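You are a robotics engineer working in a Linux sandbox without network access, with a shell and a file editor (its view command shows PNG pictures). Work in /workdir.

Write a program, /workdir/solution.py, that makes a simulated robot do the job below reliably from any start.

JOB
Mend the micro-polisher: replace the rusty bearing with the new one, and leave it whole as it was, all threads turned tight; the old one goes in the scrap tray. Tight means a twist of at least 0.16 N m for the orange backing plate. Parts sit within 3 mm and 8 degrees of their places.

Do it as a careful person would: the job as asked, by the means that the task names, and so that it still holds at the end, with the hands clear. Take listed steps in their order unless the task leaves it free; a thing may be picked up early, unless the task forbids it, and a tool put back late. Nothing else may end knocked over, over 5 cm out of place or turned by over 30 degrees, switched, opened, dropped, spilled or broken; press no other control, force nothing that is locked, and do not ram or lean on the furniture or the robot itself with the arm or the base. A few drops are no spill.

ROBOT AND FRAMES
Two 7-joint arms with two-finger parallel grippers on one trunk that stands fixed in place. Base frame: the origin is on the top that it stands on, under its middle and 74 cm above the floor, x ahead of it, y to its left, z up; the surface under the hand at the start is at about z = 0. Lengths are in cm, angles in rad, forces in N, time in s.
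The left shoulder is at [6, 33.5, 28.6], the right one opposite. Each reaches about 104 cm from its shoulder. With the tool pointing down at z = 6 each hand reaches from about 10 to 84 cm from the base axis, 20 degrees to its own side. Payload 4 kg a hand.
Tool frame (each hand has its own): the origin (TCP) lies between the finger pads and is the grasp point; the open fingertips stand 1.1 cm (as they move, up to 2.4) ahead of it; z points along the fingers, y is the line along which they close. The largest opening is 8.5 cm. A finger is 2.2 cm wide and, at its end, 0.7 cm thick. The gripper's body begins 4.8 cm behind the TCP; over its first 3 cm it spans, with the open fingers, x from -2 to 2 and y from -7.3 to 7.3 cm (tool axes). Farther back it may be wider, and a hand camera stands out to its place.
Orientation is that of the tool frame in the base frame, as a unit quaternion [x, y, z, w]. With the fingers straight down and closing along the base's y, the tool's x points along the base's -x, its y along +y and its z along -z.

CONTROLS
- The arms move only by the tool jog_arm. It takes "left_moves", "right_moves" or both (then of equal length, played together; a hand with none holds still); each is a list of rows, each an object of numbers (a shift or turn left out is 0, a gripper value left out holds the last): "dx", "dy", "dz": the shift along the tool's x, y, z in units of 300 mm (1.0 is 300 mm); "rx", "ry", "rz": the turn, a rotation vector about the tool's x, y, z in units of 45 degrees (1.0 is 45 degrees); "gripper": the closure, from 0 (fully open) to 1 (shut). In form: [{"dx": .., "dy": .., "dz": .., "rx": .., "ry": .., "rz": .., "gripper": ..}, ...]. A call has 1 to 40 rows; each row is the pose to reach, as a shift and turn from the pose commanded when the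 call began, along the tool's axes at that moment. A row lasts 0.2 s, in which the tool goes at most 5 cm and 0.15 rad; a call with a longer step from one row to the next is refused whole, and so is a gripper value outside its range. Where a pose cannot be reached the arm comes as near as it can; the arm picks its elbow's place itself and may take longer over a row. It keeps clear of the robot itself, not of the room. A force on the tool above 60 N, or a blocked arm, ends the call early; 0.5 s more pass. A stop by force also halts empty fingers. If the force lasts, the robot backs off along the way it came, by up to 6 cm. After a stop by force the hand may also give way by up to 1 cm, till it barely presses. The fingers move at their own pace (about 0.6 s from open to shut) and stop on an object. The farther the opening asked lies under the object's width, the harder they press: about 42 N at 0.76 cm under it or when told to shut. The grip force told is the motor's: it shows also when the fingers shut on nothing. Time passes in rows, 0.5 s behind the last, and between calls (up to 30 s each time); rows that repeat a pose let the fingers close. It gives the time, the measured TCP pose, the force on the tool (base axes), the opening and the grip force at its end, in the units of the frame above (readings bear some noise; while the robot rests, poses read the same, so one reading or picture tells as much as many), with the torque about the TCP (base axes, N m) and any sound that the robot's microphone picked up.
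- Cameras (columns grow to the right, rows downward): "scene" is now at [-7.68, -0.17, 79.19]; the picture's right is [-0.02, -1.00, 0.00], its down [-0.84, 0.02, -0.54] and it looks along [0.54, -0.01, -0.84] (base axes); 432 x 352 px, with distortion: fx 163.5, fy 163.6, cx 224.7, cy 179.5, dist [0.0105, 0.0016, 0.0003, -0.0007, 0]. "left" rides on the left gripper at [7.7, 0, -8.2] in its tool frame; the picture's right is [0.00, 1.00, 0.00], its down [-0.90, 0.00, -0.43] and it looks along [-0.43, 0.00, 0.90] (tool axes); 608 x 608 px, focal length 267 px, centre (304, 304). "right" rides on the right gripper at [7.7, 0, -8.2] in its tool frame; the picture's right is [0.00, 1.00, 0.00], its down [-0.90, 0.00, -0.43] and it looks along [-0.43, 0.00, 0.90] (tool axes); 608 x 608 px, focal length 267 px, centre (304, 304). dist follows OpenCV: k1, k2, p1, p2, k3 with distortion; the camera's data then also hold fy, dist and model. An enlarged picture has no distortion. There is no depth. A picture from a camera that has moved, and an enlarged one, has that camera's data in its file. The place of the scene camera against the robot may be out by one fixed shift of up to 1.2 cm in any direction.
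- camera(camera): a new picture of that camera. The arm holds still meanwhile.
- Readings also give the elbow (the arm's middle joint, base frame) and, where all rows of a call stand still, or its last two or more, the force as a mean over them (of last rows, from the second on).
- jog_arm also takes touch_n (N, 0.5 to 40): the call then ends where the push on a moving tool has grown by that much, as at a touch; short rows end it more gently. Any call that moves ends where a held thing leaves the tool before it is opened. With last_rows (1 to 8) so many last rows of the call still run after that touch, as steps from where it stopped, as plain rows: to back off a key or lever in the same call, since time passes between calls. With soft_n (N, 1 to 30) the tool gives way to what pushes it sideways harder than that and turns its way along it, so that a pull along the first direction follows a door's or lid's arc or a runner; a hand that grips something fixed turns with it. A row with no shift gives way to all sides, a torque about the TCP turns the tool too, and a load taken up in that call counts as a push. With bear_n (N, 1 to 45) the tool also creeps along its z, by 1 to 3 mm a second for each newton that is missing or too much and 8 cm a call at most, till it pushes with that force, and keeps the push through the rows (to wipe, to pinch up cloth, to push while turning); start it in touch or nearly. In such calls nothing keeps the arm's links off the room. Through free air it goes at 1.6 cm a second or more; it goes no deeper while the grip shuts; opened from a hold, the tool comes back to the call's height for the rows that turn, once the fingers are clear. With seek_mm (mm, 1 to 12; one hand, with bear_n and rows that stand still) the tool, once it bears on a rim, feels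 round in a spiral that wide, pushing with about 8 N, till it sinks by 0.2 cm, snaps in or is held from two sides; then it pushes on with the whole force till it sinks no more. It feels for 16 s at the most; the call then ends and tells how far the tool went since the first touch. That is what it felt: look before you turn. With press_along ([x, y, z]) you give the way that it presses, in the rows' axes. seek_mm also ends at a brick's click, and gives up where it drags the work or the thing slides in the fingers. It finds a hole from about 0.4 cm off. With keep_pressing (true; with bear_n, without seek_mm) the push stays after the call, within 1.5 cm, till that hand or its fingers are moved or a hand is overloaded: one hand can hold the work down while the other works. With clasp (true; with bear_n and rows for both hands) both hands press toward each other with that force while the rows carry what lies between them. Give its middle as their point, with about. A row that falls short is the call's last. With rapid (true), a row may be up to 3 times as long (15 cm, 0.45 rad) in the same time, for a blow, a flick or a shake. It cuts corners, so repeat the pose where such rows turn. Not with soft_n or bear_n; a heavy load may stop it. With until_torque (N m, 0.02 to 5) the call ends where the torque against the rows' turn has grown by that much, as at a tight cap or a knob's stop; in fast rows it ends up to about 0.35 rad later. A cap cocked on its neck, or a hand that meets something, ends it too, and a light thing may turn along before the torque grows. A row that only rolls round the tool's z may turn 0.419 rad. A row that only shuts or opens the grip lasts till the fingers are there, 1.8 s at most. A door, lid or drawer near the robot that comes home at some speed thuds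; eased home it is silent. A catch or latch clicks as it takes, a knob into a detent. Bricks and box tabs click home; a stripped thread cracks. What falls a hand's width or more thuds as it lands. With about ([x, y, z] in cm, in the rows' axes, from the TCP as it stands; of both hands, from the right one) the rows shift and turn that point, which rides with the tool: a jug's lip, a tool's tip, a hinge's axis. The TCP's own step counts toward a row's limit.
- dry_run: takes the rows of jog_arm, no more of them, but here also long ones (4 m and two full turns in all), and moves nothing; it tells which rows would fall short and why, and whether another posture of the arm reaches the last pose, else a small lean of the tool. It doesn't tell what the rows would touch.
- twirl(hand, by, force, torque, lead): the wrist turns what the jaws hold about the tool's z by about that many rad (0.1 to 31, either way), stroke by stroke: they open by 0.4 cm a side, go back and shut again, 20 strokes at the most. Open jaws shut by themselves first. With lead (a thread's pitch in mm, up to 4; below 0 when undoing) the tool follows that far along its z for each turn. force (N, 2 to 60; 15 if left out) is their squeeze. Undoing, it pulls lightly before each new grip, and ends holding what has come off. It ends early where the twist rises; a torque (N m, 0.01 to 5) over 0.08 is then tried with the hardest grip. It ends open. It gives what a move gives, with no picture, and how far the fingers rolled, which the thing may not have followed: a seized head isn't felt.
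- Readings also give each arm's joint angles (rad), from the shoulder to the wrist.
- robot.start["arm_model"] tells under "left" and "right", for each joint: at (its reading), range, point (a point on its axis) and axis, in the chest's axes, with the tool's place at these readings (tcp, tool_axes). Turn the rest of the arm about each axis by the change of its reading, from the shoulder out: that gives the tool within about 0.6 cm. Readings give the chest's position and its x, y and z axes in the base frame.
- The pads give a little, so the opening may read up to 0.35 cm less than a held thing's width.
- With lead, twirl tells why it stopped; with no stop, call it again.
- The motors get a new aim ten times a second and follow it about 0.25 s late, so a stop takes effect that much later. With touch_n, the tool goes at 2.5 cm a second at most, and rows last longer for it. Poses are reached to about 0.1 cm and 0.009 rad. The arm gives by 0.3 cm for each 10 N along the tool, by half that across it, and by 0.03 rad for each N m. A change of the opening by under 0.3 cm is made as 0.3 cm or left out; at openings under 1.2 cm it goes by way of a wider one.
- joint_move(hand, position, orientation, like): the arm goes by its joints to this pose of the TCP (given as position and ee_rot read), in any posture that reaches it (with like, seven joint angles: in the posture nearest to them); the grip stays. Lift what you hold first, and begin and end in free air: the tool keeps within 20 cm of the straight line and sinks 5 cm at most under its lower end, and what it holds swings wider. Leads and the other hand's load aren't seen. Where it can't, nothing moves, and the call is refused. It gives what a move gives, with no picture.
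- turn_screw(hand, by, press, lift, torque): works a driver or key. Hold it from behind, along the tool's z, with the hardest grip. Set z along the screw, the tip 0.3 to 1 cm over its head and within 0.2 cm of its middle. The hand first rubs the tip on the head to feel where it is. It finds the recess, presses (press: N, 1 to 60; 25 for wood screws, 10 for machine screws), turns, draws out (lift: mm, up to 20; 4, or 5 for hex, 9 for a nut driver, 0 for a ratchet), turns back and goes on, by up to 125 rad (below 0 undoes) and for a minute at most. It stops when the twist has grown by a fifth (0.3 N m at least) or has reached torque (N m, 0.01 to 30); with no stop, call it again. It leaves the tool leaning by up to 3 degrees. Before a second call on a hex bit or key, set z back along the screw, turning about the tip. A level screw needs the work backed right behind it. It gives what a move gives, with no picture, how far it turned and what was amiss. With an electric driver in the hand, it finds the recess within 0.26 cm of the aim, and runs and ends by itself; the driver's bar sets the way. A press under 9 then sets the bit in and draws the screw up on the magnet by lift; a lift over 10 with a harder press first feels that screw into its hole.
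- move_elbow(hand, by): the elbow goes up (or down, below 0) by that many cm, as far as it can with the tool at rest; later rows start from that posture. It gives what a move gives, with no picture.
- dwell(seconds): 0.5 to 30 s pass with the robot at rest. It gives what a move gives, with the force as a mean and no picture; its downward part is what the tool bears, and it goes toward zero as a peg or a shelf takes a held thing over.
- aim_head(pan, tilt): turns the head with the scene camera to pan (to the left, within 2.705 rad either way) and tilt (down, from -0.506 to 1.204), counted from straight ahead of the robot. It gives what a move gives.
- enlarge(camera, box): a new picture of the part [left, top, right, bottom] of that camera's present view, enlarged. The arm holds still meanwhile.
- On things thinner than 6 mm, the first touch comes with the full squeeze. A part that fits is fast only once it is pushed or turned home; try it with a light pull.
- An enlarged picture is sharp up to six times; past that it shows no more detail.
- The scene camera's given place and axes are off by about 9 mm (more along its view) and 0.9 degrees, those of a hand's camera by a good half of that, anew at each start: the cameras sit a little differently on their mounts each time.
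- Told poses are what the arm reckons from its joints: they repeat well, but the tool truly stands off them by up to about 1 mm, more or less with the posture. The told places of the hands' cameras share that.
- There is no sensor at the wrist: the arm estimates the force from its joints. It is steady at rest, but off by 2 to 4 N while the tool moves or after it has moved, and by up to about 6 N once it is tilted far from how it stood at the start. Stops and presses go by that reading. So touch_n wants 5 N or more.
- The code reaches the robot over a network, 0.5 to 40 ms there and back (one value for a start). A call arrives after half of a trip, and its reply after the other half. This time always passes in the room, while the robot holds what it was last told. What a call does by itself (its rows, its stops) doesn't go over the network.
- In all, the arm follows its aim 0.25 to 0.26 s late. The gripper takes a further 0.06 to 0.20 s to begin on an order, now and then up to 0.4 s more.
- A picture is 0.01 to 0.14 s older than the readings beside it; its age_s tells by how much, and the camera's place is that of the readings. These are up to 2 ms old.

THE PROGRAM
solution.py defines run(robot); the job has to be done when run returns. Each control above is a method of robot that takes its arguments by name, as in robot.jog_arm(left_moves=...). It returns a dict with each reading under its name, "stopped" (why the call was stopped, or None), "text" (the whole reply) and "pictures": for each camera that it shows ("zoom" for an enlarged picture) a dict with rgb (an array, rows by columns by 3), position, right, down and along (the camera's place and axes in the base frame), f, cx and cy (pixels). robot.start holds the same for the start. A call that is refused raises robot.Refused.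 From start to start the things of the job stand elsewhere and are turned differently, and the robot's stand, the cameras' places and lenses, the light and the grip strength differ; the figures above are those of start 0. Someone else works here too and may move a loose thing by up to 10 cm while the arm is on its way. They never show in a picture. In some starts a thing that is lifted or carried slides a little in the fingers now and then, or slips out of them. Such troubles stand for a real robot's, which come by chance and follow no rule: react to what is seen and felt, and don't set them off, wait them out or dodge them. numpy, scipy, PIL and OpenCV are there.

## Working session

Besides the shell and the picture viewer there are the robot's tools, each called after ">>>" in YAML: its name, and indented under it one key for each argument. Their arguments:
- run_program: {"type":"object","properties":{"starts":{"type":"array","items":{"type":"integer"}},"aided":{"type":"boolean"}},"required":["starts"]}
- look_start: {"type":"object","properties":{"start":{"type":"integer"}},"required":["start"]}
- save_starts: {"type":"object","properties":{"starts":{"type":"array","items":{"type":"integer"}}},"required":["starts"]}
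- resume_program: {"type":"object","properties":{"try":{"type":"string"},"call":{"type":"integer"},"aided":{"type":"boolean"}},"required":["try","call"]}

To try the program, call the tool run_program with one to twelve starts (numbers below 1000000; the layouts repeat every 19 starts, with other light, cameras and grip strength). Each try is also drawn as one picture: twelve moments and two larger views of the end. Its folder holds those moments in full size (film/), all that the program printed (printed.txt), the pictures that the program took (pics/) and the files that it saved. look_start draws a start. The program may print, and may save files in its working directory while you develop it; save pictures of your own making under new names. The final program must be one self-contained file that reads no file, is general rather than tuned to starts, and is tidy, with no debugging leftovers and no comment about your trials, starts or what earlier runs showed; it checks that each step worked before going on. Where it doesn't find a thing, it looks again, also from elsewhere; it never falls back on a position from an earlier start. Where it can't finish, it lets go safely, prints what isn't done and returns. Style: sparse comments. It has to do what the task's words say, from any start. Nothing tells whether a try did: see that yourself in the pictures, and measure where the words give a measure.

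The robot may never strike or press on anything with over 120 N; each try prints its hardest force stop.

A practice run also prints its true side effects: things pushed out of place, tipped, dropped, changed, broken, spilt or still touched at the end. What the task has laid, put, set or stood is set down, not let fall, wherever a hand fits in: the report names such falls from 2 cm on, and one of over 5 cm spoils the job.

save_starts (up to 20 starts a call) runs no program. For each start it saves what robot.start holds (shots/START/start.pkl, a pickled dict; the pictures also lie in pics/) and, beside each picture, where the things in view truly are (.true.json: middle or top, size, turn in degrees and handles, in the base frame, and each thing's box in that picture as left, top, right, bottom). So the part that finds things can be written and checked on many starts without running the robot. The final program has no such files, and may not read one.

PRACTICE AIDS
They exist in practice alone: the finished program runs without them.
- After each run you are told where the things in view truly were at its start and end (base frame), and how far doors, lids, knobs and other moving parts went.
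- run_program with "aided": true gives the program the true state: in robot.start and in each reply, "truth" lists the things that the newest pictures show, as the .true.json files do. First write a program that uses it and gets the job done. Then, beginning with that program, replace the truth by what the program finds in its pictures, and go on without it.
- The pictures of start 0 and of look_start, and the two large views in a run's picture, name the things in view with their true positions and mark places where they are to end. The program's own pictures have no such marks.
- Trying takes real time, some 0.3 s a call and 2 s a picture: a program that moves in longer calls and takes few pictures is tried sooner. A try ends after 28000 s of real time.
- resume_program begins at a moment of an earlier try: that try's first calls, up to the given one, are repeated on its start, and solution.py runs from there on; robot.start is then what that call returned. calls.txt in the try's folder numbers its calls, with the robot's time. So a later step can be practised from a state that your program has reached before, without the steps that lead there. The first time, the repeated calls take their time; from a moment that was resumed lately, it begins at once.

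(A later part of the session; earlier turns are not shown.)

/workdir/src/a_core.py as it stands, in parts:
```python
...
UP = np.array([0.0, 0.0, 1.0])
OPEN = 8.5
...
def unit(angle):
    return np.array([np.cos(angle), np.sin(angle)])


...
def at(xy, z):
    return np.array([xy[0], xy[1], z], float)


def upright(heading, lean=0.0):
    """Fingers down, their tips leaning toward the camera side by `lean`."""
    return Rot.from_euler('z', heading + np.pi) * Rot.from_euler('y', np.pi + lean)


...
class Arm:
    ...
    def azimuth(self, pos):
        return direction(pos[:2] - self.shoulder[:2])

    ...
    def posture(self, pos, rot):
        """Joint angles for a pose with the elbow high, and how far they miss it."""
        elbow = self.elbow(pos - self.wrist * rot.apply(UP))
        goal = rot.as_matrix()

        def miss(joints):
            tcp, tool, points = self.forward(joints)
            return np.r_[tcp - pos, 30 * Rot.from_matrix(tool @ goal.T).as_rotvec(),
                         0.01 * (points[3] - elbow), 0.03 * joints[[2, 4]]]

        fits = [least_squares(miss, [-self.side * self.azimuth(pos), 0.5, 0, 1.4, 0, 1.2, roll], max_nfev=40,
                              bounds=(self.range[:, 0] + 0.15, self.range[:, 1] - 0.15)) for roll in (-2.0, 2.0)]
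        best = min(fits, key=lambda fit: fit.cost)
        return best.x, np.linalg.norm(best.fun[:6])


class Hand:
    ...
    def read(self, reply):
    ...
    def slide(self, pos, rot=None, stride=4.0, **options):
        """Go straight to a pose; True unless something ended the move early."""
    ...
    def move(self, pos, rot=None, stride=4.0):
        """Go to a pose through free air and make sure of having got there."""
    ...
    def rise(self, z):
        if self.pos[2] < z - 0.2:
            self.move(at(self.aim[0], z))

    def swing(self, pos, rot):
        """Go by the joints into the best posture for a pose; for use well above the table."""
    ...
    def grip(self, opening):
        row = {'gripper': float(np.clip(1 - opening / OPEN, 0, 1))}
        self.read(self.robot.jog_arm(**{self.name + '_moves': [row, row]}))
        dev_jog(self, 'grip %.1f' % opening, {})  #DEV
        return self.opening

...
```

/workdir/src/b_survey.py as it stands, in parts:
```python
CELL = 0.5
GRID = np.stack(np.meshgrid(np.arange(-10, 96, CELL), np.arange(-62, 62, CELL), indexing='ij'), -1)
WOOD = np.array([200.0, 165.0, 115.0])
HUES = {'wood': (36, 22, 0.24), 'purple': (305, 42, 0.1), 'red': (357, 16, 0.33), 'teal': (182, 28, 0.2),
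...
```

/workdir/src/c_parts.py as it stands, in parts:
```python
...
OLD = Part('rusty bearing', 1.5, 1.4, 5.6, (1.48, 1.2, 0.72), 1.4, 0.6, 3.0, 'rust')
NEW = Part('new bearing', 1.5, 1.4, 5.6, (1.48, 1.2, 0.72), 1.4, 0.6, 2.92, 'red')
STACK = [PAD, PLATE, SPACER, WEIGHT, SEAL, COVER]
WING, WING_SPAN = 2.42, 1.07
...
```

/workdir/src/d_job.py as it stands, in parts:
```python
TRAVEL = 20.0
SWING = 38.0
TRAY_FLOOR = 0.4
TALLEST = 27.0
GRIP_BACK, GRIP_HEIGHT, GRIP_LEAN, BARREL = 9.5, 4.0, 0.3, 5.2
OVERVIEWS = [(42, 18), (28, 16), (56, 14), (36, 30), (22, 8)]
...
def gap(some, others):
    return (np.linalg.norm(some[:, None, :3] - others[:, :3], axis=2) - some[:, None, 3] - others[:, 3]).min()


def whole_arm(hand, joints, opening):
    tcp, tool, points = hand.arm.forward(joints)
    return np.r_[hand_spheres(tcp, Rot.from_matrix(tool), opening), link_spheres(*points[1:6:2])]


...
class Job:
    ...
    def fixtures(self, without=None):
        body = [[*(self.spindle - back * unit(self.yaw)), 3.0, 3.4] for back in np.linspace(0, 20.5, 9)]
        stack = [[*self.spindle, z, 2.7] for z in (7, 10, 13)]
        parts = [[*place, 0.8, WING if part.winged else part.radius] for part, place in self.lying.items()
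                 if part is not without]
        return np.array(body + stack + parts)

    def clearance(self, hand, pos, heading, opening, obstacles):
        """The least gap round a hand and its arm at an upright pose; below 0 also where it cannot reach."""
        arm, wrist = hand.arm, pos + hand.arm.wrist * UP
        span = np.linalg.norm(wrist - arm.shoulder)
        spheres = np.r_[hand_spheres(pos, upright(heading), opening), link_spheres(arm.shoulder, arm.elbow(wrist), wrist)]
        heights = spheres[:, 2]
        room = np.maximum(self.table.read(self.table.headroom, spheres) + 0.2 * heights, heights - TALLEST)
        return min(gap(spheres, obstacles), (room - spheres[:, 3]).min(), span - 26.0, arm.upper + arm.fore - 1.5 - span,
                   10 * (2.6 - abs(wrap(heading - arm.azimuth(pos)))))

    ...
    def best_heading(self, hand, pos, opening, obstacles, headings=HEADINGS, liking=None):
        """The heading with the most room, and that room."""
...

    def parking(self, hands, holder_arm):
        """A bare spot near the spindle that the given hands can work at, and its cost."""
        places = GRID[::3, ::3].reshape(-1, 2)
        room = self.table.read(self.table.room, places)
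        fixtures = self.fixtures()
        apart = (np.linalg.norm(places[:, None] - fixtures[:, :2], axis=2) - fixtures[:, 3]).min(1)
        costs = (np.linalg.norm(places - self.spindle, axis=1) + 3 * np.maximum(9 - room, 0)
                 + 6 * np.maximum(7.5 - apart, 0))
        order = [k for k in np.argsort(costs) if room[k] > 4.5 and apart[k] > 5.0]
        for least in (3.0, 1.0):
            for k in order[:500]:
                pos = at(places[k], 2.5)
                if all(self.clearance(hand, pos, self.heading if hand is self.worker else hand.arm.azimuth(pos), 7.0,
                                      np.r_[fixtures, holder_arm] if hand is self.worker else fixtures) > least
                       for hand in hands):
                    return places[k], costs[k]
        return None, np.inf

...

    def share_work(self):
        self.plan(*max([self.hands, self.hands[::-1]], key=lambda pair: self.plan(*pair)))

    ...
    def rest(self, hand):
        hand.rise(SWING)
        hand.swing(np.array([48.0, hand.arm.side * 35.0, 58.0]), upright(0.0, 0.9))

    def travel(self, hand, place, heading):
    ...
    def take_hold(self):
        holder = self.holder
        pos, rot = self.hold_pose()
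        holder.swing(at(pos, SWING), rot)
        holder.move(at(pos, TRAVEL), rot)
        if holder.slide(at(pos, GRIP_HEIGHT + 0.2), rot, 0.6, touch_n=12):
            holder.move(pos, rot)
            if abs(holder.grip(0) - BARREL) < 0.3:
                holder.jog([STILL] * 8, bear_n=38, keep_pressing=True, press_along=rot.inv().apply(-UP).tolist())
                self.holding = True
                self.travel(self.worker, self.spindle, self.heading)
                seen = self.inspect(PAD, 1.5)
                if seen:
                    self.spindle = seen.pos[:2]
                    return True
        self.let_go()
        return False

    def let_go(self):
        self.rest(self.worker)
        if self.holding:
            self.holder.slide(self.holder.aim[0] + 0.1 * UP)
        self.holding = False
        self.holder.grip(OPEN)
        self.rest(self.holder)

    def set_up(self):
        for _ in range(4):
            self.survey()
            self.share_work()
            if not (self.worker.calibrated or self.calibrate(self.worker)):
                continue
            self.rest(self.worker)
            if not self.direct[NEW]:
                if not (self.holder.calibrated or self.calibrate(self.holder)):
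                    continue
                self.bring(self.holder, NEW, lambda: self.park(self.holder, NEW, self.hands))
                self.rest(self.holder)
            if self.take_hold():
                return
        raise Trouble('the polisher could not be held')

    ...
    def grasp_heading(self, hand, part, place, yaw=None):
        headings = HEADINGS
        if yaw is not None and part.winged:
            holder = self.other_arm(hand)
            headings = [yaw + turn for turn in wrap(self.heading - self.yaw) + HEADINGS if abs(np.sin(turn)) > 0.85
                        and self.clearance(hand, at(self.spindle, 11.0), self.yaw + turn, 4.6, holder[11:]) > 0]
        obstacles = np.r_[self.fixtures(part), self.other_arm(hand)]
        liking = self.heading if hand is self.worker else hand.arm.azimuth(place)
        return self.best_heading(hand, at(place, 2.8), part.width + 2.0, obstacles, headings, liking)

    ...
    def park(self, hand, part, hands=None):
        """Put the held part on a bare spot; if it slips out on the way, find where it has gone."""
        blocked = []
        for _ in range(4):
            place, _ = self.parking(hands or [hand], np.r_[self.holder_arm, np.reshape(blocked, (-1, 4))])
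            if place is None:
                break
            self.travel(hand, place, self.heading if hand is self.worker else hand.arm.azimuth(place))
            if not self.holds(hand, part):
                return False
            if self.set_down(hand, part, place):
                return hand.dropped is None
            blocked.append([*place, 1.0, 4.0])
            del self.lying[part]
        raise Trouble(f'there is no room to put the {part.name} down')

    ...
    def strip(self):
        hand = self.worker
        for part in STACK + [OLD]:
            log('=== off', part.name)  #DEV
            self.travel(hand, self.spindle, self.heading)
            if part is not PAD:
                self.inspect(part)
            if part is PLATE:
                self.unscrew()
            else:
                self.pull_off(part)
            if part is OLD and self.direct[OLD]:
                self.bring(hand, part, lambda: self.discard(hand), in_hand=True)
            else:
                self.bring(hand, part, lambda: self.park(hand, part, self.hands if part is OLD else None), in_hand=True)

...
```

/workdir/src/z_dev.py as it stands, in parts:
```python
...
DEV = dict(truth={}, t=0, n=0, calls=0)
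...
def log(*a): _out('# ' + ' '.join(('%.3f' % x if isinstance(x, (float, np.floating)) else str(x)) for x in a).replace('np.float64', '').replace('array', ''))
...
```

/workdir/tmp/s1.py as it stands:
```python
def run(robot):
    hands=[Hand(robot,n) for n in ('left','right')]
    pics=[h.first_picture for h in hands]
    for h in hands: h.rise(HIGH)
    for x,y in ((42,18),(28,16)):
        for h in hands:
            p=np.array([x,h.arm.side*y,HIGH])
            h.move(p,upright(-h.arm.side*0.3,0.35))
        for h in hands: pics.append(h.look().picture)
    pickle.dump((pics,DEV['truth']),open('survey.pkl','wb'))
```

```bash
        offset = self.present(part)
        if offset is None:
            return False
        over = at(self.spindle, 0) + offset
        hand.move(over + (max(SPINDLE_TOP, part.seat) + 1.0) * UP)
        hand.slide(over + (part.seat - 0.3) * UP, stride=0.2, touch_n=5)
        log('rests at', hand.pos[2] - offset[2])  #DEV
        if part is PLATE:
            self.screw_tight()
        else:
            hand.jog([STILL] * 15, bear_n={NEW: 42, SEAL: 35}.get(part, 12))
            log('pressed to', hand.pos[2] - offset[2])  #DEV
        hand.grip(min(part.width + 1.4, OPEN))
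        self.held = None
        if part in (NEW, SEAL, PAD):
            self.press_home(part)
        return bool(self.inspect(part))

    def press_home(self, part):
        hand, opening = self.worker, 2.2 if part is PAD else 1.5
        pos = at(self.spindle, part.top + fingertip(opening))
        hand.move(pos + 1.5 * UP)
        hand.grip(opening)
        hand.slide(pos, stride=0.2, touch_n=5)
        log('touches', hand.pos[2] - fingertip(opening))  #DEV
        hand.jog([STILL] * 12, bear_n={NEW: 42, SEAL: 35, PAD: 30}[part])
        log('pressed', hand.pos[2] - fingertip(opening))  #DEV
        hand.move(pos + 1.0 * UP)
        hand.grip(min(part.width + 1.4, OPEN))

    def screw_tight(self):
        hand = self.worker
        start, pos = hand.heading, hand.aim[0]
        for count in range(20):
            options = {'bear_n': 6} if count < 3 else {}
            if not hand.turn(-STROKE, 0.16, PITCH, until_torque=0.45, **options):
                break
            hand.grip(6.4)
            hand.move(at(pos, PLATE.seat + PLATE.reach + 0.3), upright(start), spin=True)
            hand.grip(0)
        for _ in range(14):
            hand.turn(-0.02, 0.02, 0.0)
            dev_truth(self, 'plate')  #DEV
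            if abs(hand.twist) > 0.55:
                break

    def run(self):
        self.set_up()
        self.strip()
        for part in [NEW] + STACK[::-1]:
            log('=== on', part.name)  #DEV
            self.bring(self.worker, part, lambda: self.put_on(part))
        self.let_go()
        if not self.direct[OLD]:
            if not self.holder.calibrated:
                self.calibrate(self.holder)
            self.bring(self.holder, OLD, lambda: self.discard(self.holder))
            self.rest(self.holder)


def run(robot):
    job = Job(robot)
    try:
        job.run()
    except Trouble as trouble:
        print('Not done:', trouble)
E
python - <<'E'
s=open('src/a_core.py').read()
s=s.replace("HIGH = 42.0\n","HIGH = 42.0\nSTILL = np.zeros(3), np.zeros(3)\n")
s=s.replace("""        self.camera_error = np.zeros(6)
""","""        self.camera_error, self.calibrated = np.zeros(6), False
        self.wood = self.dropped = None
""")
s=s.replace("""        self.opening = reply[self.name + '_opening']
""","""        self.opening, self.grip_force = reply[self.name + '_opening'], reply[self.name + '_grip_force']
""")
s=s.replace("""        dev_jog(self, steps, options)  #DEV
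""","""        if self.stopped and 'left the tool' in self.stopped:
            self.dropped = self.pos
        dev_jog(self, steps, options)  #DEV
""")
s=s.replace("def path(self, pos, rot, stride):","def path(self, pos, rot, stride, spin=False):")
s=s.replace("(abs(turn) + np.linalg.norm(lean)) / 0.14, 1)))","(abs(turn) + np.linalg.norm(lean)) / 0.14, 1)))")
s=s.replace("def path(self, pos, rot, stride, spin=False):","def path(self, pos, rot, stride):")
s=s.replace("""    def rise(self, z):""","""    def turn(self, angle, step, pitch, **options):
        \"\"\"Turn about the tool's axis, anticlockwise from above, following a right-hand thread.\"\"\"
        count = int(np.ceil(abs(angle) / step))
        return self.jog([(-UP * pitch * part / (2 * np.pi), -UP * part)
                         for part in angle * np.arange(1, count + 1) / count], **options)

    def rise(self, z):""")
open('src/a_core.py','w').write(s)
s=open('src/d_job.py').read()
s=s.replace(", spin=True","")
open('src/d_job.py','w').write(s)
s=open('src/b_survey.py').read()
s=s.replace('''def colour_masks(view):
    """Masks by colour name, with the colours balanced on the wooden top; 'seen' leaves out the fingers."""
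    balanced = cv2.GaussianBlur(view.rgb * (WOOD / wood_colour(view) / 255).astype(np.float32), (0, 0), 0.8)
    hue, saturation, value = cv2.split(cv2.cvtColor(balanced, cv2.COLOR_RGB2HSV))
    rows, columns = np.indices(hue.shape) / len(hue)
    seen = (rows < 0.58) | ((abs(columns - 0.5) < 0.16) & (rows < 0.82))
    masks = {name: seen & (abs((hue - middle + 180) % 360 - 180) < width) & (saturation > least) & (value > 0.25)
             for name, (middle, width, least) in HUES.items()}
    masks['wood'] = cv2.morphologyEx(np.uint8(masks['wood'] & (value > 0.45)), cv2.MORPH_OPEN, np.ones((11, 11)))
    return {name: mask.astype(np.float32) for name, mask in dict(masks, seen=seen).items()}
''','''def colour_masks(view, wood):
    """Masks by colour name, with the colours balanced on how this camera shows the wooden top."""
    balanced = cv2.GaussianBlur(view.rgb * (WOOD / wood / 255).astype(np.float32), (0, 0), 0.8)
    hue, saturation, value = cv2.split(cv2.cvtColor(balanced, cv2.COLOR_RGB2HSV))
    masks = {name: (abs((hue - middle + 180) % 360 - 180) < width) & (saturation > least) & (value > 0.25)
             for name, (middle, width, least) in HUES.items()}
    masks['wood'] = cv2.morphologyEx(np.uint8(masks['wood'] & (value > 0.45)), cv2.MORPH_OPEN, np.ones((11, 11)))
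    masks['dark'] = (saturation < 0.35) & (value < 0.55)
    masks['pale'] = (saturation < 0.24) & (value > 0.45)
    masks['brass'] = (masks['wood'] == 0) & (value > 0.7) | (saturation > 0.55) & (abs(hue - 45) < 15)
    return {name: mask.astype(np.float32) for name, mask in masks.items()}


def overview_masks(view):
    """The colour masks of a whole picture; 'seen' is the part of it that the fingers leave free."""
    rows, columns = np.indices(view.rgb.shape[:2]) / len(view.rgb)
    seen = np.float32((rows < 0.58) | ((abs(columns - 0.5) < 0.16) & (rows < 0.82)))
    return dict({name: mask * seen for name, mask in colour_masks(view, wood_colour(view)).items()}, seen=seen)
''')
s=s.replace("'yellow': (58, 12, 0.4)}","'yellow': (58, 12, 0.4), 'blue': (226, 25, 0.2), 'rust': (14, 14, 0.3)}")
s=s.replace("(view, colour_masks(view)) for","(view, overview_masks(view)) for")
a=s.index("        bare = (self.count"); b=s.index("    def count(")
s=s[:a]+'''
    def map_room(self, spindle, yaw):
        """Per cell, the distance to anything but bare wood (room) and to anything that may be tall (headroom)."""
        along, across = (GRID - spindle) @ unit(yaw), (GRID - spindle) @ unit(yaw + np.pi / 2)
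        polisher = (abs(along + 9.8) < 15.0) & (abs(across) < 4.5)
        bare = polisher | (self.count('wood', 0.0) > 1.5) | (self.share('wood', 0.0) > 0.6)
        low = cv2.dilate(np.uint8((self.share('red', 1.2) > 0.4) | (self.share('teal', 1.0) > 0.4)), np.ones((5, 5))) > 0
        self.room, self.headroom = (
            CELL * cv2.distanceTransform(cv2.morphologyEx(np.uint8(free), cv2.MORPH_CLOSE, np.ones((4, 4))), cv2.DIST_L2, 5)
            for free in (bare & ~low, bare | low))

'''+s[b:]
open('src/b_survey.py','w').write(s)
s=open('src/c_parts.py').read()
s=s.replace('''        return self.seat + self.height
''','''        return self.seat + self.height

    @property
    def reach(self):
        """The height of the TCP above its underside when gripped."""
        return self.inset + fingertip(self.width)
''')
s=s.replace("WING, WING_SPAN = 2.42, 1.12","WING, WING_SPAN = 2.42, 1.07")
s=s.replace('''    sight = view.pos - guess
    ahead''','''    if part.winged and reach > 1.0:
        hub = locate(view, replace(part, winged=False), guess, reach, step=step, favour=favour)
        guess, reach, favour = hub.pos, 0.2, None
    sight = view.pos - guess
    ahead''')
s+='''def colour_favour(view, part, wood, avoid=()):
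    """A bonus for places that show the part's colour, and a bar on places near those to avoid."""
    mask = colour_masks(view, wood)[part.colour]
    face = arc(0.7 * part.radius, 0, 0, np.pi, 12)[:, :3]

    def favour(places):
        bonus = np.concatenate([0.25 * view.sample(mask, some[:, None] + face).mean(1)
                                for some in np.array_split(places, 1 + len(places) // 20000)])
        for place in avoid:
            bonus[np.linalg.norm(places[:, :2] - place, axis=1) < 1.5] = -1.0
        return bonus

    return favour


'''
open('src/c_parts.py','w').write(s)
s=open('src/a_core.py').read()
s=s.replace("import dataclass\n","import dataclass, replace\n")
open('src/a_core.py','w').write(s)
E
cat > src/z_dev.py <<'E'
import pickle, time as _time, traceback
DEV = dict(truth={}, t=0, n=0, calls=0)
np.set_printoptions(precision=2, suppress=True, linewidth=220)
def _out(s):
    with open('log.txt', 'a') as f: f.write(s + '\n')
def log(*a): _out('# ' + ' '.join(('%.3f' % x if isinstance(x, (float, np.floating)) else str(x)) for x in a).replace('np.float64', '').replace('array', ''))
Sighting.__repr__ = lambda s: '%s yaw %.1f tilt %.1f sc %.2f' % (s.pos, np.degrees(s.yaw), np.degrees(s.tilt), s.score)
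def dev_read(h, r):
    if r is not DEV.get('r') and r is not h.robot.start: DEV['calls'] += 1
    DEV['t'] = r.get('time', DEV['t']); DEV['r'] = r
    if r.get('pictures'):
        for t in r.get('truth') or []: DEV['truth'][t['name']] = dict(t, when=DEV['t'])
    for l in r.get('text', '').split('\n'):
        if any(w in l for w in ('sound', 'crack', 'thud', 'click', 'microphone')): log('TEXT', l)
def dev_jog(h, steps, o):
    _out('%4d %s %.0f %s %s-> %s h%.2f j7 %.2f el %s F%s T%.2f op %.2f/%.0f %s' % (DEV['calls'], h.name[0], DEV['t'], steps if isinstance(steps, str) else 'n%d' % len(steps), ''.join('%s=%s ' % (k[:5], v) for k, v in o.items() if k != 'press_along'), h.pos, h.heading, h.roll, np.round(DEV['r'][h.name + '_elbow']).astype(int), h.force.round(1), h.twist, h.opening, h.grip_force, (h.stopped or '').replace('stopped in row', 'row').replace('the force on the tool changed', 'TOUCH')[:45]))
def true(name):
    for k, t in DEV['truth'].items():
        if name in k and 'goal' not in k and t['when'] >= DEV['t'] - 0.5: return np.array(t.get('centre') or t.get('top')), t.get('yaw'), t.get('tilt')
def dev_seen(tag, view, part, seen):
    t = true(part.name); d = ''
    if t:
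        c = t[0] + [0, 0, part.height / 2] - (at(0.53 * unit(np.radians(t[1])), 0) if part.winged else 0)
        d = 'err %s true yaw %s tilt %s' % (seen.pos - c, t[1], t[2])
    log(tag, DEV['calls'], part.name, seen, d)
    DEV['n'] += 1
    pickle.dump(dict(tag=tag, picture={k: v for k, v in view.picture.items() if k != 'rgb'}, call=DEV['calls'], pos=view.pos, axes=view.axes, part=part.name, seen=(seen.pos, seen.yaw, seen.tilt, seen.score), true=t, wood=DEV.get('job') and DEV['job'].worker.wood), open('seen.pkl', 'ab'))
def dev_truth(job, name):
    pass
_run = run
def run(robot):
    _init = Job.__init__
    def init(self, r): _init(self, r); DEV['job'] = self
    Job.__init__ = init
    try: _run(robot)
    except Exception:
        log(traceback.format_exc()); raise
E
cat > build.sh <<'E'
#!/bin/bash
cd /workdir
if [ "$1" = final ]; then cat src/a_core.py src/b_survey.py src/c_parts.py src/d_job.py | grep -v '#DEV' > solution.py
else cat src/a_core.py src/b_survey.py src/c_parts.py src/d_job.py src/z_dev.py $2 > solution.py; fi
python -m py_compile solution.py && wc -l solution.py
E
chmod +x build.sh; ./build.sh dev
cat > tmp/t_plan.py <<'E'
import sys,time,pickle,glob,os
sys.path.insert(0,'tmp')
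exec(open('solution.py').read())
_out=lambda s:print(s[:170])
from truth import truth
class R: pass
ims=[]
for f in sorted(glob.glob('runs/015_start*/survey.pkl')):
    s=int(f.split('start')[1].split('/')[0])
    pics,T=pickle.load(open(f,'rb'))
    r=R(); r.start=pickle.load(open(f'shots/{s}/start.pkl','rb'))
    j=Job(r); t0=time.time()
    tb=j.table=Table([View(p,np.zeros(6)) for p in pics])
    j.spindle,j.yaw,sc=tb.find(BODY,True); j.scrap,_,sx=tb.find(SCRAP_TRAY); j.lying[NEW],_,sn=tb.find(PARTS_TRAY)
    tb.map_room(j.spindle,j.yaw)
    print('start',s,'yaw %.0f'%np.degrees(j.yaw))
    sc=[j.plan(*p) for p in (j.hands,j.hands[::-1])]
    o=_out; _out=lambda s:0; j.share_work(); _out=o
    print('   ',np.round(sc,1),j.holder.name,'holds','%.1fs'%(time.time()-t0))
    im=np.dstack([np.clip(tb.room*20,0,255),np.clip(tb.headroom*20,0,255),120*(tb.headroom==0)]).astype(np.uint8)
    im=cv2.resize(im[::-1,::-1],None,fx=1.8,fy=1.8)
    px=lambda p:(int((62-p[1])*3.6),int((96-p[0])*3.6))
    for q in j.fixtures()[:12]: cv2.circle(im,px(q),int(q[3]*3.6),(200,0,200),-1)
    for q in j.holder_arm: cv2.circle(im,px(q),int(q[3]*3.6),(255,255,255),1)
    for p,q in j.trial.items(): cv2.circle(im,px(q),int(p.radius*3.6),(0,0,255),-1)
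    cv2.line(im,px(j.spindle),px(j.spindle+10*unit(j.heading)),(0,0,0),2); cv2.putText(im,str(s),(5,20),0,.8,(255,255,255),2)
    ims.append(im)
cv2.imwrite('tmp/v.png',np.vstack([np.hstack(ims[i:i+4]) for i in range(0,12,4)]))
E
python tmp/t_plan.py | cut -c1-150
```

```text
1081 solution.py
start 0 yaw 41
# plan left holds [1.   0.73 0.04 1.83 0.45 0.67 1.08] miss 0.00 room 1.2 arms 4.4 cost 178 [np.True_, np.False_] heading 1.770 [([63.  , -4.85]), ([ 
# plan right holds [0.86 0.64 0.02 2.09 0.19 0.12 2.84] miss 0.00 room 9.6 arms 9.7 cost 160 [np.True_, np.True_] heading -0.580 [([63.  , -4.85]), ([
    [-2.5 16.7] right holds 2.0s
start 1 yaw -18
# plan left holds [0.96 0.71 0.05 1.89 0.46 0.33 2.1 ] miss 0.00 room 9.6 arms 10.0 cost 104 [np.True_, np.False_] heading 0.742 [([65.6, -6.7]), ([ 5
# plan right holds [0.9  0.67 0.05 2.   0.63 0.43 1.4 ] miss 0.00 room 4.6 arms 7.5 cost 156 [np.False_, np.True_] heading 0.742 [([65.6, -6.7]), ([50
    [15.5  9. ] left holds 1.7s
start 10 yaw -112
# plan left holds [-0.34  0.76 -0.86  2.38  0.86  0.33 -2.39] miss 0.12 room 8.6 arms 9.6 cost 154 [np.False_, np.False_] heading -0.384 [([ 14.15, -1
# plan right holds [ 1.15  1.07  0.03  1.01 -0.01  1.36  0.06] miss 0.00 room -7.4 arms -7.3 cost 249 [np.False_, np.False_] heading -0.904 [([ 14.15,
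    [ 10.9 -47.2] left holds 2.1s
start 11 yaw 158
# plan left holds [ 0.63  0.78  0.03  1.7  -0.11  0.95 -0.15] miss 0.00 room 1.9 arms -3.5 cost 156 [np.True_, np.False_] heading 1.190 [([13.9 ,  5.3
# plan right holds [ 0.76  0.88  0.01  1.47 -0.35  0.96 -0.91] miss 0.00 room 6.6 arms 8.4 cost 145 [np.True_, np.True_] heading -1.953 [([13.9 ,  5.3
    [-5.6 15.8] right holds 1.9s
start 13 yaw 142
# plan left holds [ 0.76  0.9   0.03  1.4  -0.05  1.14 -0.05] miss 0.00 room -2.4 arms -7.6 cost 163 [np.True_, np.False_] heading 0.908 [([15.1,  4. 
# plan right holds [ 0.6   0.8   0.01  1.66 -0.41  0.82 -0.95] miss 0.00 room 8.6 arms 9.2 cost 114 [np.True_, np.True_] heading -2.235 [([15.1,  4. ]
    [-24.3  18.7] right holds 2.2s
start 14 yaw -62
# plan left holds [ 0.77  0.71  0.01  1.88 -0.36  0.28 -2.49] miss 0.00 room 10.0 arms 9.6 cost 112 [np.True_, np.False_] heading 0.488 [([64.25, -7.2
# plan right holds [0.86 0.76 0.03 1.75 0.38 0.77 0.93] miss 0.00 room -3.5 arms -0.5 cost 164 [np.False_, np.True_] heading -0.032 [([64.25, -7.25]),
    [ 18.4 -22.2] left holds 2.1s
start 15 yaw -42
# plan left holds [0.82 0.61 0.   2.17 0.35 0.06 2.71] miss 0.00 room 9.9 arms 9.7 cost 106 [np.True_, np.False_] heading 0.562 [([61.75, -6.5 ]), ([ 
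# plan right holds [1.06 0.75 0.04 1.78 0.41 0.71 1.05] miss 0.00 room 1.6 arms 4.7 cost 305 [np.True_, np.True_] heading -1.788 [([61.75, -6.5 ]), ([
    [17.4 -5.5] left holds 2.3s
start 2 yaw -128
# plan left holds [ 0.38  0.76  0.01  1.75 -0.43  0.77 -0.95] miss 0.00 room 8.8 arms 9.5 cost 100 [np.True_, np.False_] heading -0.666 [([18.35,  6.5
# plan right holds [ 0.84  1.1   0.03  0.94 -0.    1.4   0.08] miss 0.00 room -6.9 arms -6.3 cost 160 [np.True_, np.True_] heading -0.666 [([18.35,  6
    [ 18.4 -35.5] left holds 2.1s
start 3 yaw -66
# plan left holds [-0.55  1.14 -1.38  2.38  1.56  0.9   2.46] miss 1.46 room 5.3 arms 7.5 cost 133 [np.False_, np.True_] heading 0.422 [([ 23.4 , -25.
# plan right holds [1.19 1.06 0.04 1.03 0.2  1.27 0.75] miss 0.00 room 1.1 arms 5.0 cost 155 [np.False_, np.False_] heading -0.098 [([ 23.4 , -25.35])
    [-27.1  -4.5] right holds 1.8s
start 4 yaw -33
# plan left holds [1.16 0.7  0.05 1.9  0.43 0.3  2.2 ] miss 0.00 room 9.9 arms 10.0 cost 87 [np.True_, np.False_] heading 0.474 [([66.5, -7. ]), ([45.
# plan right holds [1.   0.59 0.05 2.25 0.77 0.4  0.88] miss 0.00 room 1.7 arms 3.7 cost 134 [np.False_, np.True_] heading -1.626 [([66.5, -7. ]), ([5
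    [17.7  1.1] left holds 1.4s
start 7 yaw -34
# plan left holds [1.19 0.63 0.08 2.12 0.67 0.18 1.96] miss 0.00 room 9.9 arms 9.7 cost 89 [np.True_, np.False_] heading 0.702 [([61.6, -6.5]), ([47. 
# plan right holds [1.16 0.62 0.05 2.15 0.59 0.49 0.89] miss 0.00 room 2.7 arms 4.6 cost 120 [np.True_, np.True_] heading -1.648 [([61.6, -6.5]), ([ 4
    [17.7  7.4] left holds 1.3s
start 8 yaw 36
# plan left holds [1.   0.73 0.04 1.85 0.48 0.63 1.15] miss 0.00 room 1.8 arms 5.1 cost 170 [np.True_, np.False_] heading 1.683 [([62.85, -7.  ]), ([4
# plan right holds [ 0.84  0.65 -0.01  2.07  0.47  0.15  2.47] miss 0.01 room 9.9 arms 9.7 cost 167 [np.True_, np.True_] heading -0.667 [([62.85, -7. 
    [ 0.8 15.7] right holds 2.1s
```

View /workdir/tmp/v.png

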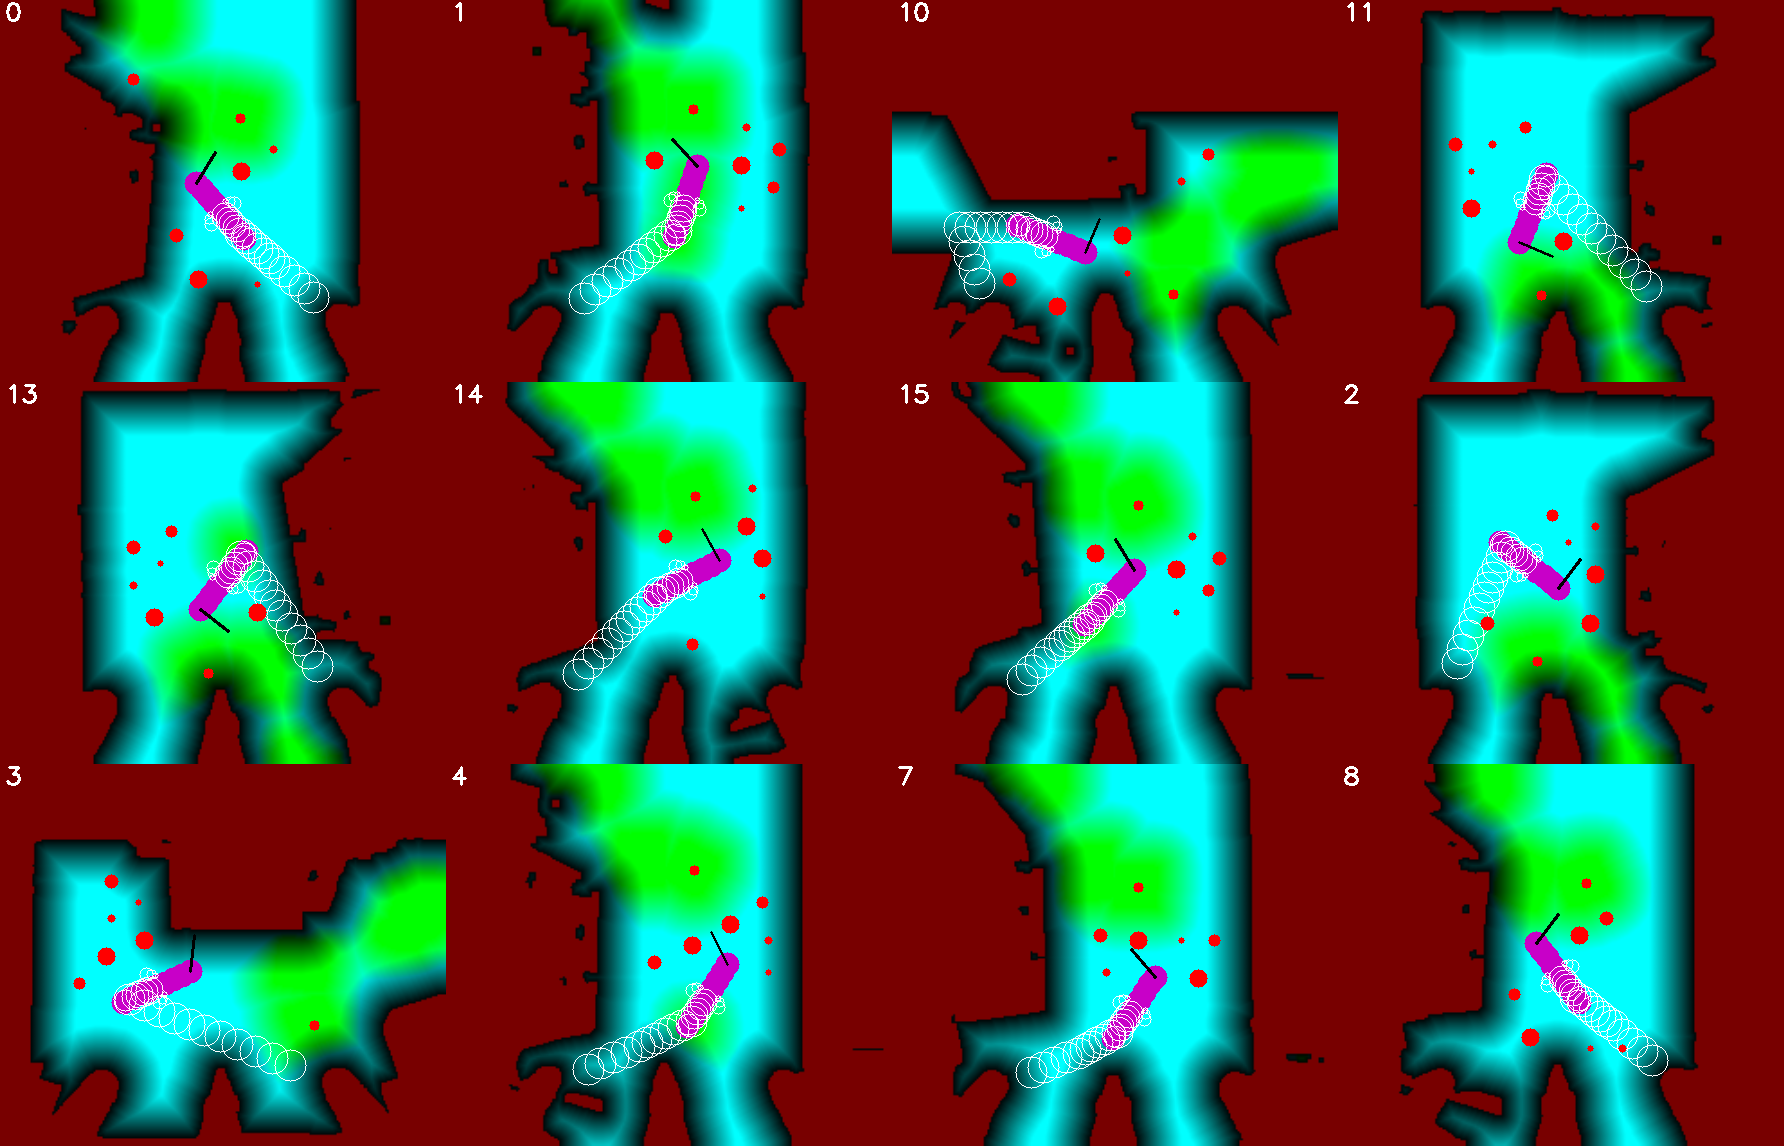

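```bash
cd /workdir; python - <<'E'
s=open('src/d_job.py').read()
a=s.index("    def parking("); b=s.index("    def share_work(")
s=s[:a]+'''    def parking(self, part, hands, blocked=()):
        """A bare spot near the spindle that the given hands can work at, and its cost."""
        places = GRID[::2, ::2].reshape(-1, 2)
        room = self.table.read(self.table.room, places)
        fixtures = np.r_[self.fixtures(part), np.reshape(blocked, (-1, 4))]
        apart = (np.linalg.norm(places[:, None] - fixtures[:, :2], axis=2) - fixtures[:, 3]).min(1) - part.extent
        span = np.linalg.norm(places - hands[0].arm.shoulder[:2], axis=1)
        costs = (np.linalg.norm(places - self.spindle, axis=1) + 3 * np.maximum(6.5 + part.extent - room, 0)
                 + 4 * np.maximum(5 - apart, 0) + 3 * np.maximum(span - 63, 0))
        usable = (room > part.extent + 2.0) & (apart > 2.0) & (span > 27) & (span < 70)
        best, least = None, np.inf
        for k in np.argsort(np.where(usable, costs, np.inf))[:usable.sum()]:
            if costs[k] > least:
                break
            gaps = []
            for hand in hands:
                obstacles = np.r_[fixtures, self.holder_arm] if hand is self.worker else fixtures
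                gaps.append(self.clearance(hand, at(places[k], part.reach), self.liking(hand, places[k]),
                                           part.width + 2.0, obstacles))
            if self.worker in hands and min(gaps) > 0.8:
                gaps += [self.clearance(self.worker, at(on_way, TRAVEL), self.heading, part.width, self.holder_arm)
                         for on_way in np.linspace(places[k], self.spindle, 4)[:3]]
            cost = costs[k] + 4 * max(3.0 - min(gaps), 0)
            if min(gaps) > 0.8 and cost < least:
                best, least = places[k], cost
        return best, least

    def liking(self, hand, place):
        return self.heading if hand is self.worker else hand.arm.azimuth(place)

    def hold_pose(self, lean, roll):
        """On the barrel, leaning toward the tail to leave the spindle free and rolled about the barrel's axis."""
        along = at(unit(self.yaw), 0)
        rot = Rot.from_rotvec(roll * along) * upright(self.yaw + np.pi, -lean)
        axis = at(self.spindle, BARREL_HEIGHT) - (10.7 - 5 * lean) * along
        return axis - (1.15 + 0.5 * abs(roll)) * rot.apply(UP), rot

    def plan(self, holder, worker):
        """Adopt a division of the work and tell how good it is."""
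        self.holder, self.worker = holder, worker
        options = []
        for roll, lean in product((0.0, -0.25, 0.25, -0.5, 0.5), (0.3, 0.15)):
            joints, miss = holder.arm.posture(*self.hold_pose(lean, roll))
            spheres = whole_arm(holder, joints, 7.0)
            options.append((30 * miss + 2 * abs(roll) + 3 * max(1.0 - self.table.gap(spheres), 0), (lean, roll), joints))
            if options[-1][0] < 2 * abs(roll) + 0.5:
                break
        flaw, self.tilts, joints = min(options, key=lambda option: option[0])
        self.holder_arm = whole_arm(holder, joints, BARREL)
        pos, links = at(self.spindle, 9.0), self.holder_arm[LINKS:]
        headings = self.yaw + np.array([-1.57, -1.3, -1.05, 1.05, 1.3, 1.57])
        self.heading, room = self.best_heading(worker, pos, 4.6, links, headings, worker.arm.azimuth(pos))
        room = min(room, self.clearance(worker, at(self.spindle, TRAVEL), self.heading, 4.6, links))
        obstacles = np.r_[self.fixtures(NEW), self.holder_arm]
        self.direct = {part: self.best_heading(worker, at(place, 3.0), 5.0, obstacles)[1] > 1.5
                       for part, place in ((NEW, self.lying[NEW]), (OLD, self.scrap))}
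        lying, cost = dict(self.lying), 0.0
        for part in [part for part in (NEW, OLD) if not self.direct[part]] + STACK:
            place, price = self.parking(part, [worker] if part in STACK else [worker, holder])
            cost += min(price, 150.0)
            if place is not None:
                self.lying[part] = place
        log('plan', holder.name, 'holds', self.tilts, joints, 'flaw %.2f room %.1f cost %.0f' % (flaw, room, cost), list(map(bool, self.direct.values())), 'heading', self.heading)  #DEV
        self.trial = dict(self.lying)  #DEV
        self.lying = lying
        return 3 * min(room, 3.0) + min(room, 8.0) + 2 * sum(self.direct.values()) - 0.05 * cost - flaw

'''+s[b:]
s=s.replace("GRIP_BACK, GRIP_HEIGHT, GRIP_LEAN, BARREL = 9.5, 4.0, 0.3, 5.2","BARREL, BARREL_HEIGHT = 5.2, 2.85\nLINKS = 11")
s=s.replace("TALLEST = 27.0\n","")
s=s.replace("""        heights = spheres[:, 2]
        room = np.maximum(self.table.read(self.table.headroom, spheres) + 0.2 * heights, heights - TALLEST)
        return min(gap(spheres, obstacles), (room - spheres[:, 3]).min(), span""","""        return min(gap(spheres, obstacles), self.table.gap(spheres), span""")
s=s.replace("WING if part.winged else part.radius]","part.extent]")
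s=s.replace("holder[11:]","holder[LINKS:]")
s=s.replace("""        liking = self.heading if hand is self.worker else hand.arm.azimuth(place)
        return self.best_heading(hand, at(place, 2.8), part.width + 2.0, obstacles, headings, liking)""","""        return self.best_heading(hand, at(place, 2.8), part.width + 2.0, obstacles, headings, self.liking(hand, place))""")
s=s.replace("self.parking(hands or [hand], np.r_[self.holder_arm, np.reshape(blocked, (-1, 4))])","self.parking(part, hands or [hand], blocked)")
s=s.replace("self.travel(hand, place, self.heading if hand is self.worker else hand.arm.azimuth(place))","self.travel(hand, place, self.liking(hand, place))")
s=s.replace("self.park(self.holder, NEW, self.hands)","self.park(self.holder, NEW, [self.worker, self.holder])")
s=s.replace("self.hands if part is OLD else None","[hand, self.holder] if part is OLD else None")
s=s.replace("""        pos, rot = self.hold_pose()
        holder.swing(at(pos, SWING), rot)
        holder.move(at(pos, TRAVEL), rot)
        if holder.slide(at(pos, GRIP_HEIGHT + 0.2), rot, 0.6, touch_n=12):
""","""        pos, rot = self.hold_pose(*self.tilts)
        near = pos - 5.0 * rot.apply(UP)
        holder.grip(7.2 if self.tilts[1] else OPEN)
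        holder.swing(at(near, SWING), rot)
        holder.move(at(near, TRAVEL), rot)
        if holder.slide(near, rot, 0.6, touch_n=12) and holder.slide(pos, rot, 0.4, touch_n=12):
""")
s=s.replace("""        self.holder.grip(OPEN)
        self.rest(self.holder)""","""        self.holder.grip(7.2)
        self.holder.move(self.holder.pos - 5.0 * self.holder.rot.apply(UP))
        self.rest(self.holder)""")
s=s.replace("""        hand.rise(SWING)
        hand.swing(np.array([48.0""","""        hand.rise(SWING)
        hand.grip(OPEN)
        hand.swing(np.array([48.0""")
open('src/d_job.py','w').write(s)
s=open('src/b_survey.py').read()
s=s.replace("    def count(",'''    def gap(self, spheres):
        """The least gap between spheres (x, y, z, radius) and whatever may stand tall."""
        heights = spheres[:, 2]
        return (np.maximum(self.read(self.headroom, spheres) + 0.2 * heights, heights - TALLEST) - spheres[:, 3]).min()

    def count(''')
s=s.replace("CELL = 0.5\n","CELL = 0.5\nTALLEST = 27.0\n")
open('src/b_survey.py','w').write(s)
s=open('src/c_parts.py').read()
s=s.replace('''    @property
    def reach(self):''','''    @property
    def extent(self):
        return WING if self.winged else self.radius

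    @property
    def reach(self):''')
open('src/c_parts.py','w').write(s)
s=open('src/a_core.py').read()
s=s.replace("bounds=(self.range[:, 0] + 0.15, self.range[:, 1] - 0.15)","bounds=(self.range[:, 0] + 0.12, self.range[:, 1] - 0.12)")
open('src/a_core.py','w').write(s)
E
./build.sh dev; cat src/a_core.py src/z_dev.py > /dev/null
cat src/a_core.py > tmp/s1sol.py; cat >> tmp/s1sol.py <<'E'
import pickle
def dev_read(*a): pass
dev_jog=log=dev_read
E
sed "s/,DEV\['truth'\]/,0/" tmp/s1.py >> tmp/s1sol.py; cp tmp/s1sol.py solution.py
```

```text
1113 solution.py
```

>>> run_program:
  starts: [12,16,17,18]
  aided: true

```text
start 12: the program ran to its end; ended at 16 s after 12 calls; force stops 0; side effects: none; picture: runs/016_start12/film.png
truly, at the start (base frame, cm): micro-polisher middle [37.2, 0.1, 5.8], turned 19.0 degrees; new bearing middle [60.2, -4.5, 1.1], turned -1.0 degrees; bearing cover middle [46.5, 3.3, 6.8], turned 19.0 degrees; blue dust seal middle [46.5, 3.3, 8.0], turned 19.0 degrees; brass counterweight middle [46.9, 3.4, 9.0], turned 19.0 degrees; orange backing plate middle [46.5, 3.3, 11.9], turned 19.0 degrees; yellow foam pad middle [46.5, 3.3, 14.2], turned 19.0 degrees; scrap tray top [68.9, 9.4, 0.4], turned 5.0 degrees; polisher leaflet middle [41.7, 28.4, 13.3], turned -1.0 degrees; garage door section middle [51.1, 57.6, 42.7], turned to -0.0 degrees (shut 0.0, open 95.0); teal parts tray middle [60.2, -4.5, 0.6], turned -1.0 degrees
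truly, at the end (base frame, cm): micro-polisher middle [37.2, 0.1, 5.8], turned 19.0 degrees; new bearing middle [60.2, -4.5, 1.1], turned -1.0 degrees; bearing cover middle [46.5, 3.3, 6.8], turned 19.0 degrees; blue dust seal middle [46.5, 3.3, 8.0], turned 19.0 degrees; brass counterweight middle [46.9, 3.4, 9.0], turned 19.0 degrees; orange backing plate middle [46.5, 3.3, 11.9], turned 19.0 degrees; yellow foam pad middle [46.5, 3.3, 14.2], turned 19.0 degrees; scrap tray top [68.9, 9.4, 0.4], turned 5.0 degrees; polisher leaflet middle [41.7, 28.4, 13.3], turned -1.0 degrees
truly, parts that move: garage door section turns from 0 (shut) to 95 (open) degrees: -0 at the start, -0 to -0 on the way, -0 at the end

start 16: the program ran to its end; ended at 16 s after 12 calls; force stops 0; side effects: none; picture: runs/016_start16/film.png
truly, at the start (base frame, cm): micro-polisher middle [33.9, 14.3, 5.8], turned -67.0 degrees; new bearing middle [21.2, -18.4, 1.1], turned -103.0 degrees; bearing cover middle [37.7, 5.3, 6.8], turned -67.0 degrees; blue dust seal middle [37.7, 5.3, 8.0], turned -67.0 degrees; brass counterweight middle [37.9, 4.9, 9.0], turned -67.0 degrees; white spacer middle [37.7, 5.3, 10.0], turned -67.0 degrees; orange backing plate middle [37.7, 5.3, 11.9], turned -67.0 degrees; yellow foam pad middle [37.7, 5.3, 14.2], turned -67.0 degrees; scrap tray top [35.0, -23.3, 0.4], turned -94.0 degrees; polisher leaflet middle [56.2, 0.7, 13.3], turned -90.0 degrees; scrap tray middle [35.0, -23.3, 1.2], turned -94.0 degrees; teal parts tray middle [21.2, -18.4, 0.6], turned -103.0 degrees; garage door section middle [82.6, -6.1, 42.7], turned to -0.0 degrees (shut 0.0, open 95.0)
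truly, at the end (base frame, cm): micro-polisher middle [33.9, 14.3, 5.8], turned -67.0 degrees; new bearing middle [21.2, -18.4, 1.1], turned -103.0 degrees; bearing cover middle [37.7, 5.3, 6.8], turned -67.0 degrees; blue dust seal middle [37.7, 5.3, 8.0], turned -67.0 degrees; brass counterweight middle [37.9, 4.9, 9.0], turned -67.0 degrees; orange backing plate middle [37.7, 5.3, 11.9], turned -67.0 degrees; yellow foam pad middle [37.7, 5.3, 14.2], turned -67.0 degrees; scrap tray top [35.0, -23.3, 0.4], turned -94.0 degrees; teal parts tray middle [21.2, -18.4, 0.6], turned -103.0 degrees; scrap tray middle [35.0, -23.3, 1.2], turned -94.0 degrees
truly, parts that move: garage door section turns from 0 (shut) to 95 (open) degrees: -0 at the start, -0 to -0 on the way, -0 at the end

start 17: the program ran to its end; ended at 17 s after 12 calls; force stops 0; side effects: none; picture: runs/016_start17/film.png
truly, at the start (base frame, cm): micro-polisher middle [38.0, -3.1, 5.8], turned 45.0 degrees; new bearing middle [62.8, -2.7, 1.1], turned 2.0 degrees; bearing cover middle [44.8, 3.9, 6.8], turned 45.0 degrees; blue dust seal middle [44.8, 3.9, 8.0], turned 45.0 degrees; brass counterweight middle [45.2, 4.3, 9.0], turned 45.0 degrees; white spacer middle [44.8, 3.9, 10.0], turned 45.0 degrees; orange backing plate middle [44.8, 3.9, 11.9], turned 45.0 degrees; yellow foam pad middle [44.8, 3.9, 14.2], turned 45.0 degrees; scrap tray top [65.9, 10.5, 0.4], turned 1.0 degrees; polisher leaflet middle [49.9, 30.0, 13.3], turned 7.0 degrees; garage door section middle [51.1, 57.6, 42.7], turned to -0.0 degrees (shut 0.0, open 95.0); teal parts tray middle [62.8, -2.7, 0.6], turned 2.0 degrees; scrap tray middle [65.9, 10.5, 1.2], turned 1.0 degrees
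truly, at the end (base frame, cm): micro-polisher middle [38.0, -3.1, 5.8], turned 45.0 degrees; new bearing middle [62.8, -2.7, 1.1], turned 2.0 degrees; bearing cover middle [44.8, 3.9, 6.8], turned 45.0 degrees; blue dust seal middle [44.8, 3.9, 8.0], turned 45.0 degrees; brass counterweight middle [45.2, 4.3, 9.0], turned 45.0 degrees; orange backing plate middle [44.8, 3.9, 11.9], turned 45.0 degrees; yellow foam pad middle [44.8, 3.9, 14.2], turned 45.0 degrees; scrap tray top [65.9, 10.5, 0.4], turned 1.0 degrees; polisher leaflet middle [49.9, 30.0, 13.3], turned 7.0 degrees
truly, parts that move: garage door section turns from 0 (shut) to 95 (open) degrees: -0 at the start, -0 to -0 on the way, -0 at the end

start 18: the program ran to its end; ended at 17 s after 12 calls; force stops 0; side effects: none; picture: runs/016_start18/film.png
truly, at the start (base frame, cm): micro-polisher middle [23.0, 20.6, 5.8], turned -66.0 degrees; new bearing middle [18.2, -15.9, 1.1], turned -102.0 degrees; bearing cover middle [27.0, 11.6, 6.8], turned -66.0 degrees; blue dust seal middle [27.0, 11.6, 8.0], turned -66.0 degrees; brass counterweight middle [27.2, 11.1, 9.0], turned -66.0 degrees; white spacer middle [27.0, 11.6, 10.0], turned -66.0 degrees; orange backing plate middle [27.0, 11.6, 11.9], turned -66.0 degrees; yellow foam pad middle [27.0, 11.6, 14.2], turned -66.0 degrees; scrap tray top [32.6, -24.3, 0.4], turned -90.0 degrees; polisher leaflet middle [55.7, 7.4, 13.3], turned -89.0 degrees; garage door section middle [82.6, -6.1, 42.7], turned to -0.0 degrees (shut 0.0, open 95.0); scrap tray middle [32.6, -24.3, 1.2], turned -90.0 degrees
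truly, at the end (base frame, cm): micro-polisher middle [23.0, 20.6, 5.8], turned -66.0 degrees; new bearing middle [18.2, -15.9, 1.1], turned -102.0 degrees; bearing cover middle [27.0, 11.6, 6.8], turned -66.0 degrees; brass counterweight middle [27.2, 11.1, 9.0], turned -66.0 degrees; orange backing plate middle [27.0, 11.6, 11.9], turned -66.0 degrees; yellow foam pad middle [27.0, 11.6, 14.2], turned -66.0 degrees; scrap tray top [32.6, -24.3, 0.4], turned -90.0 degrees; scrap tray middle [32.6, -24.3, 1.2], turned -90.0 degrees; teal parts tray middle [18.2, -15.9, 0.6], turned -102.0 degrees; polisher leaflet middle [55.7, 7.4, 13.3], turned -89.0 degrees
truly, parts that move: garage door section turns from 0 (shut) to 95 (open) degrees: -0 at the start, -0 to -0 on the way, -0 at the end
```

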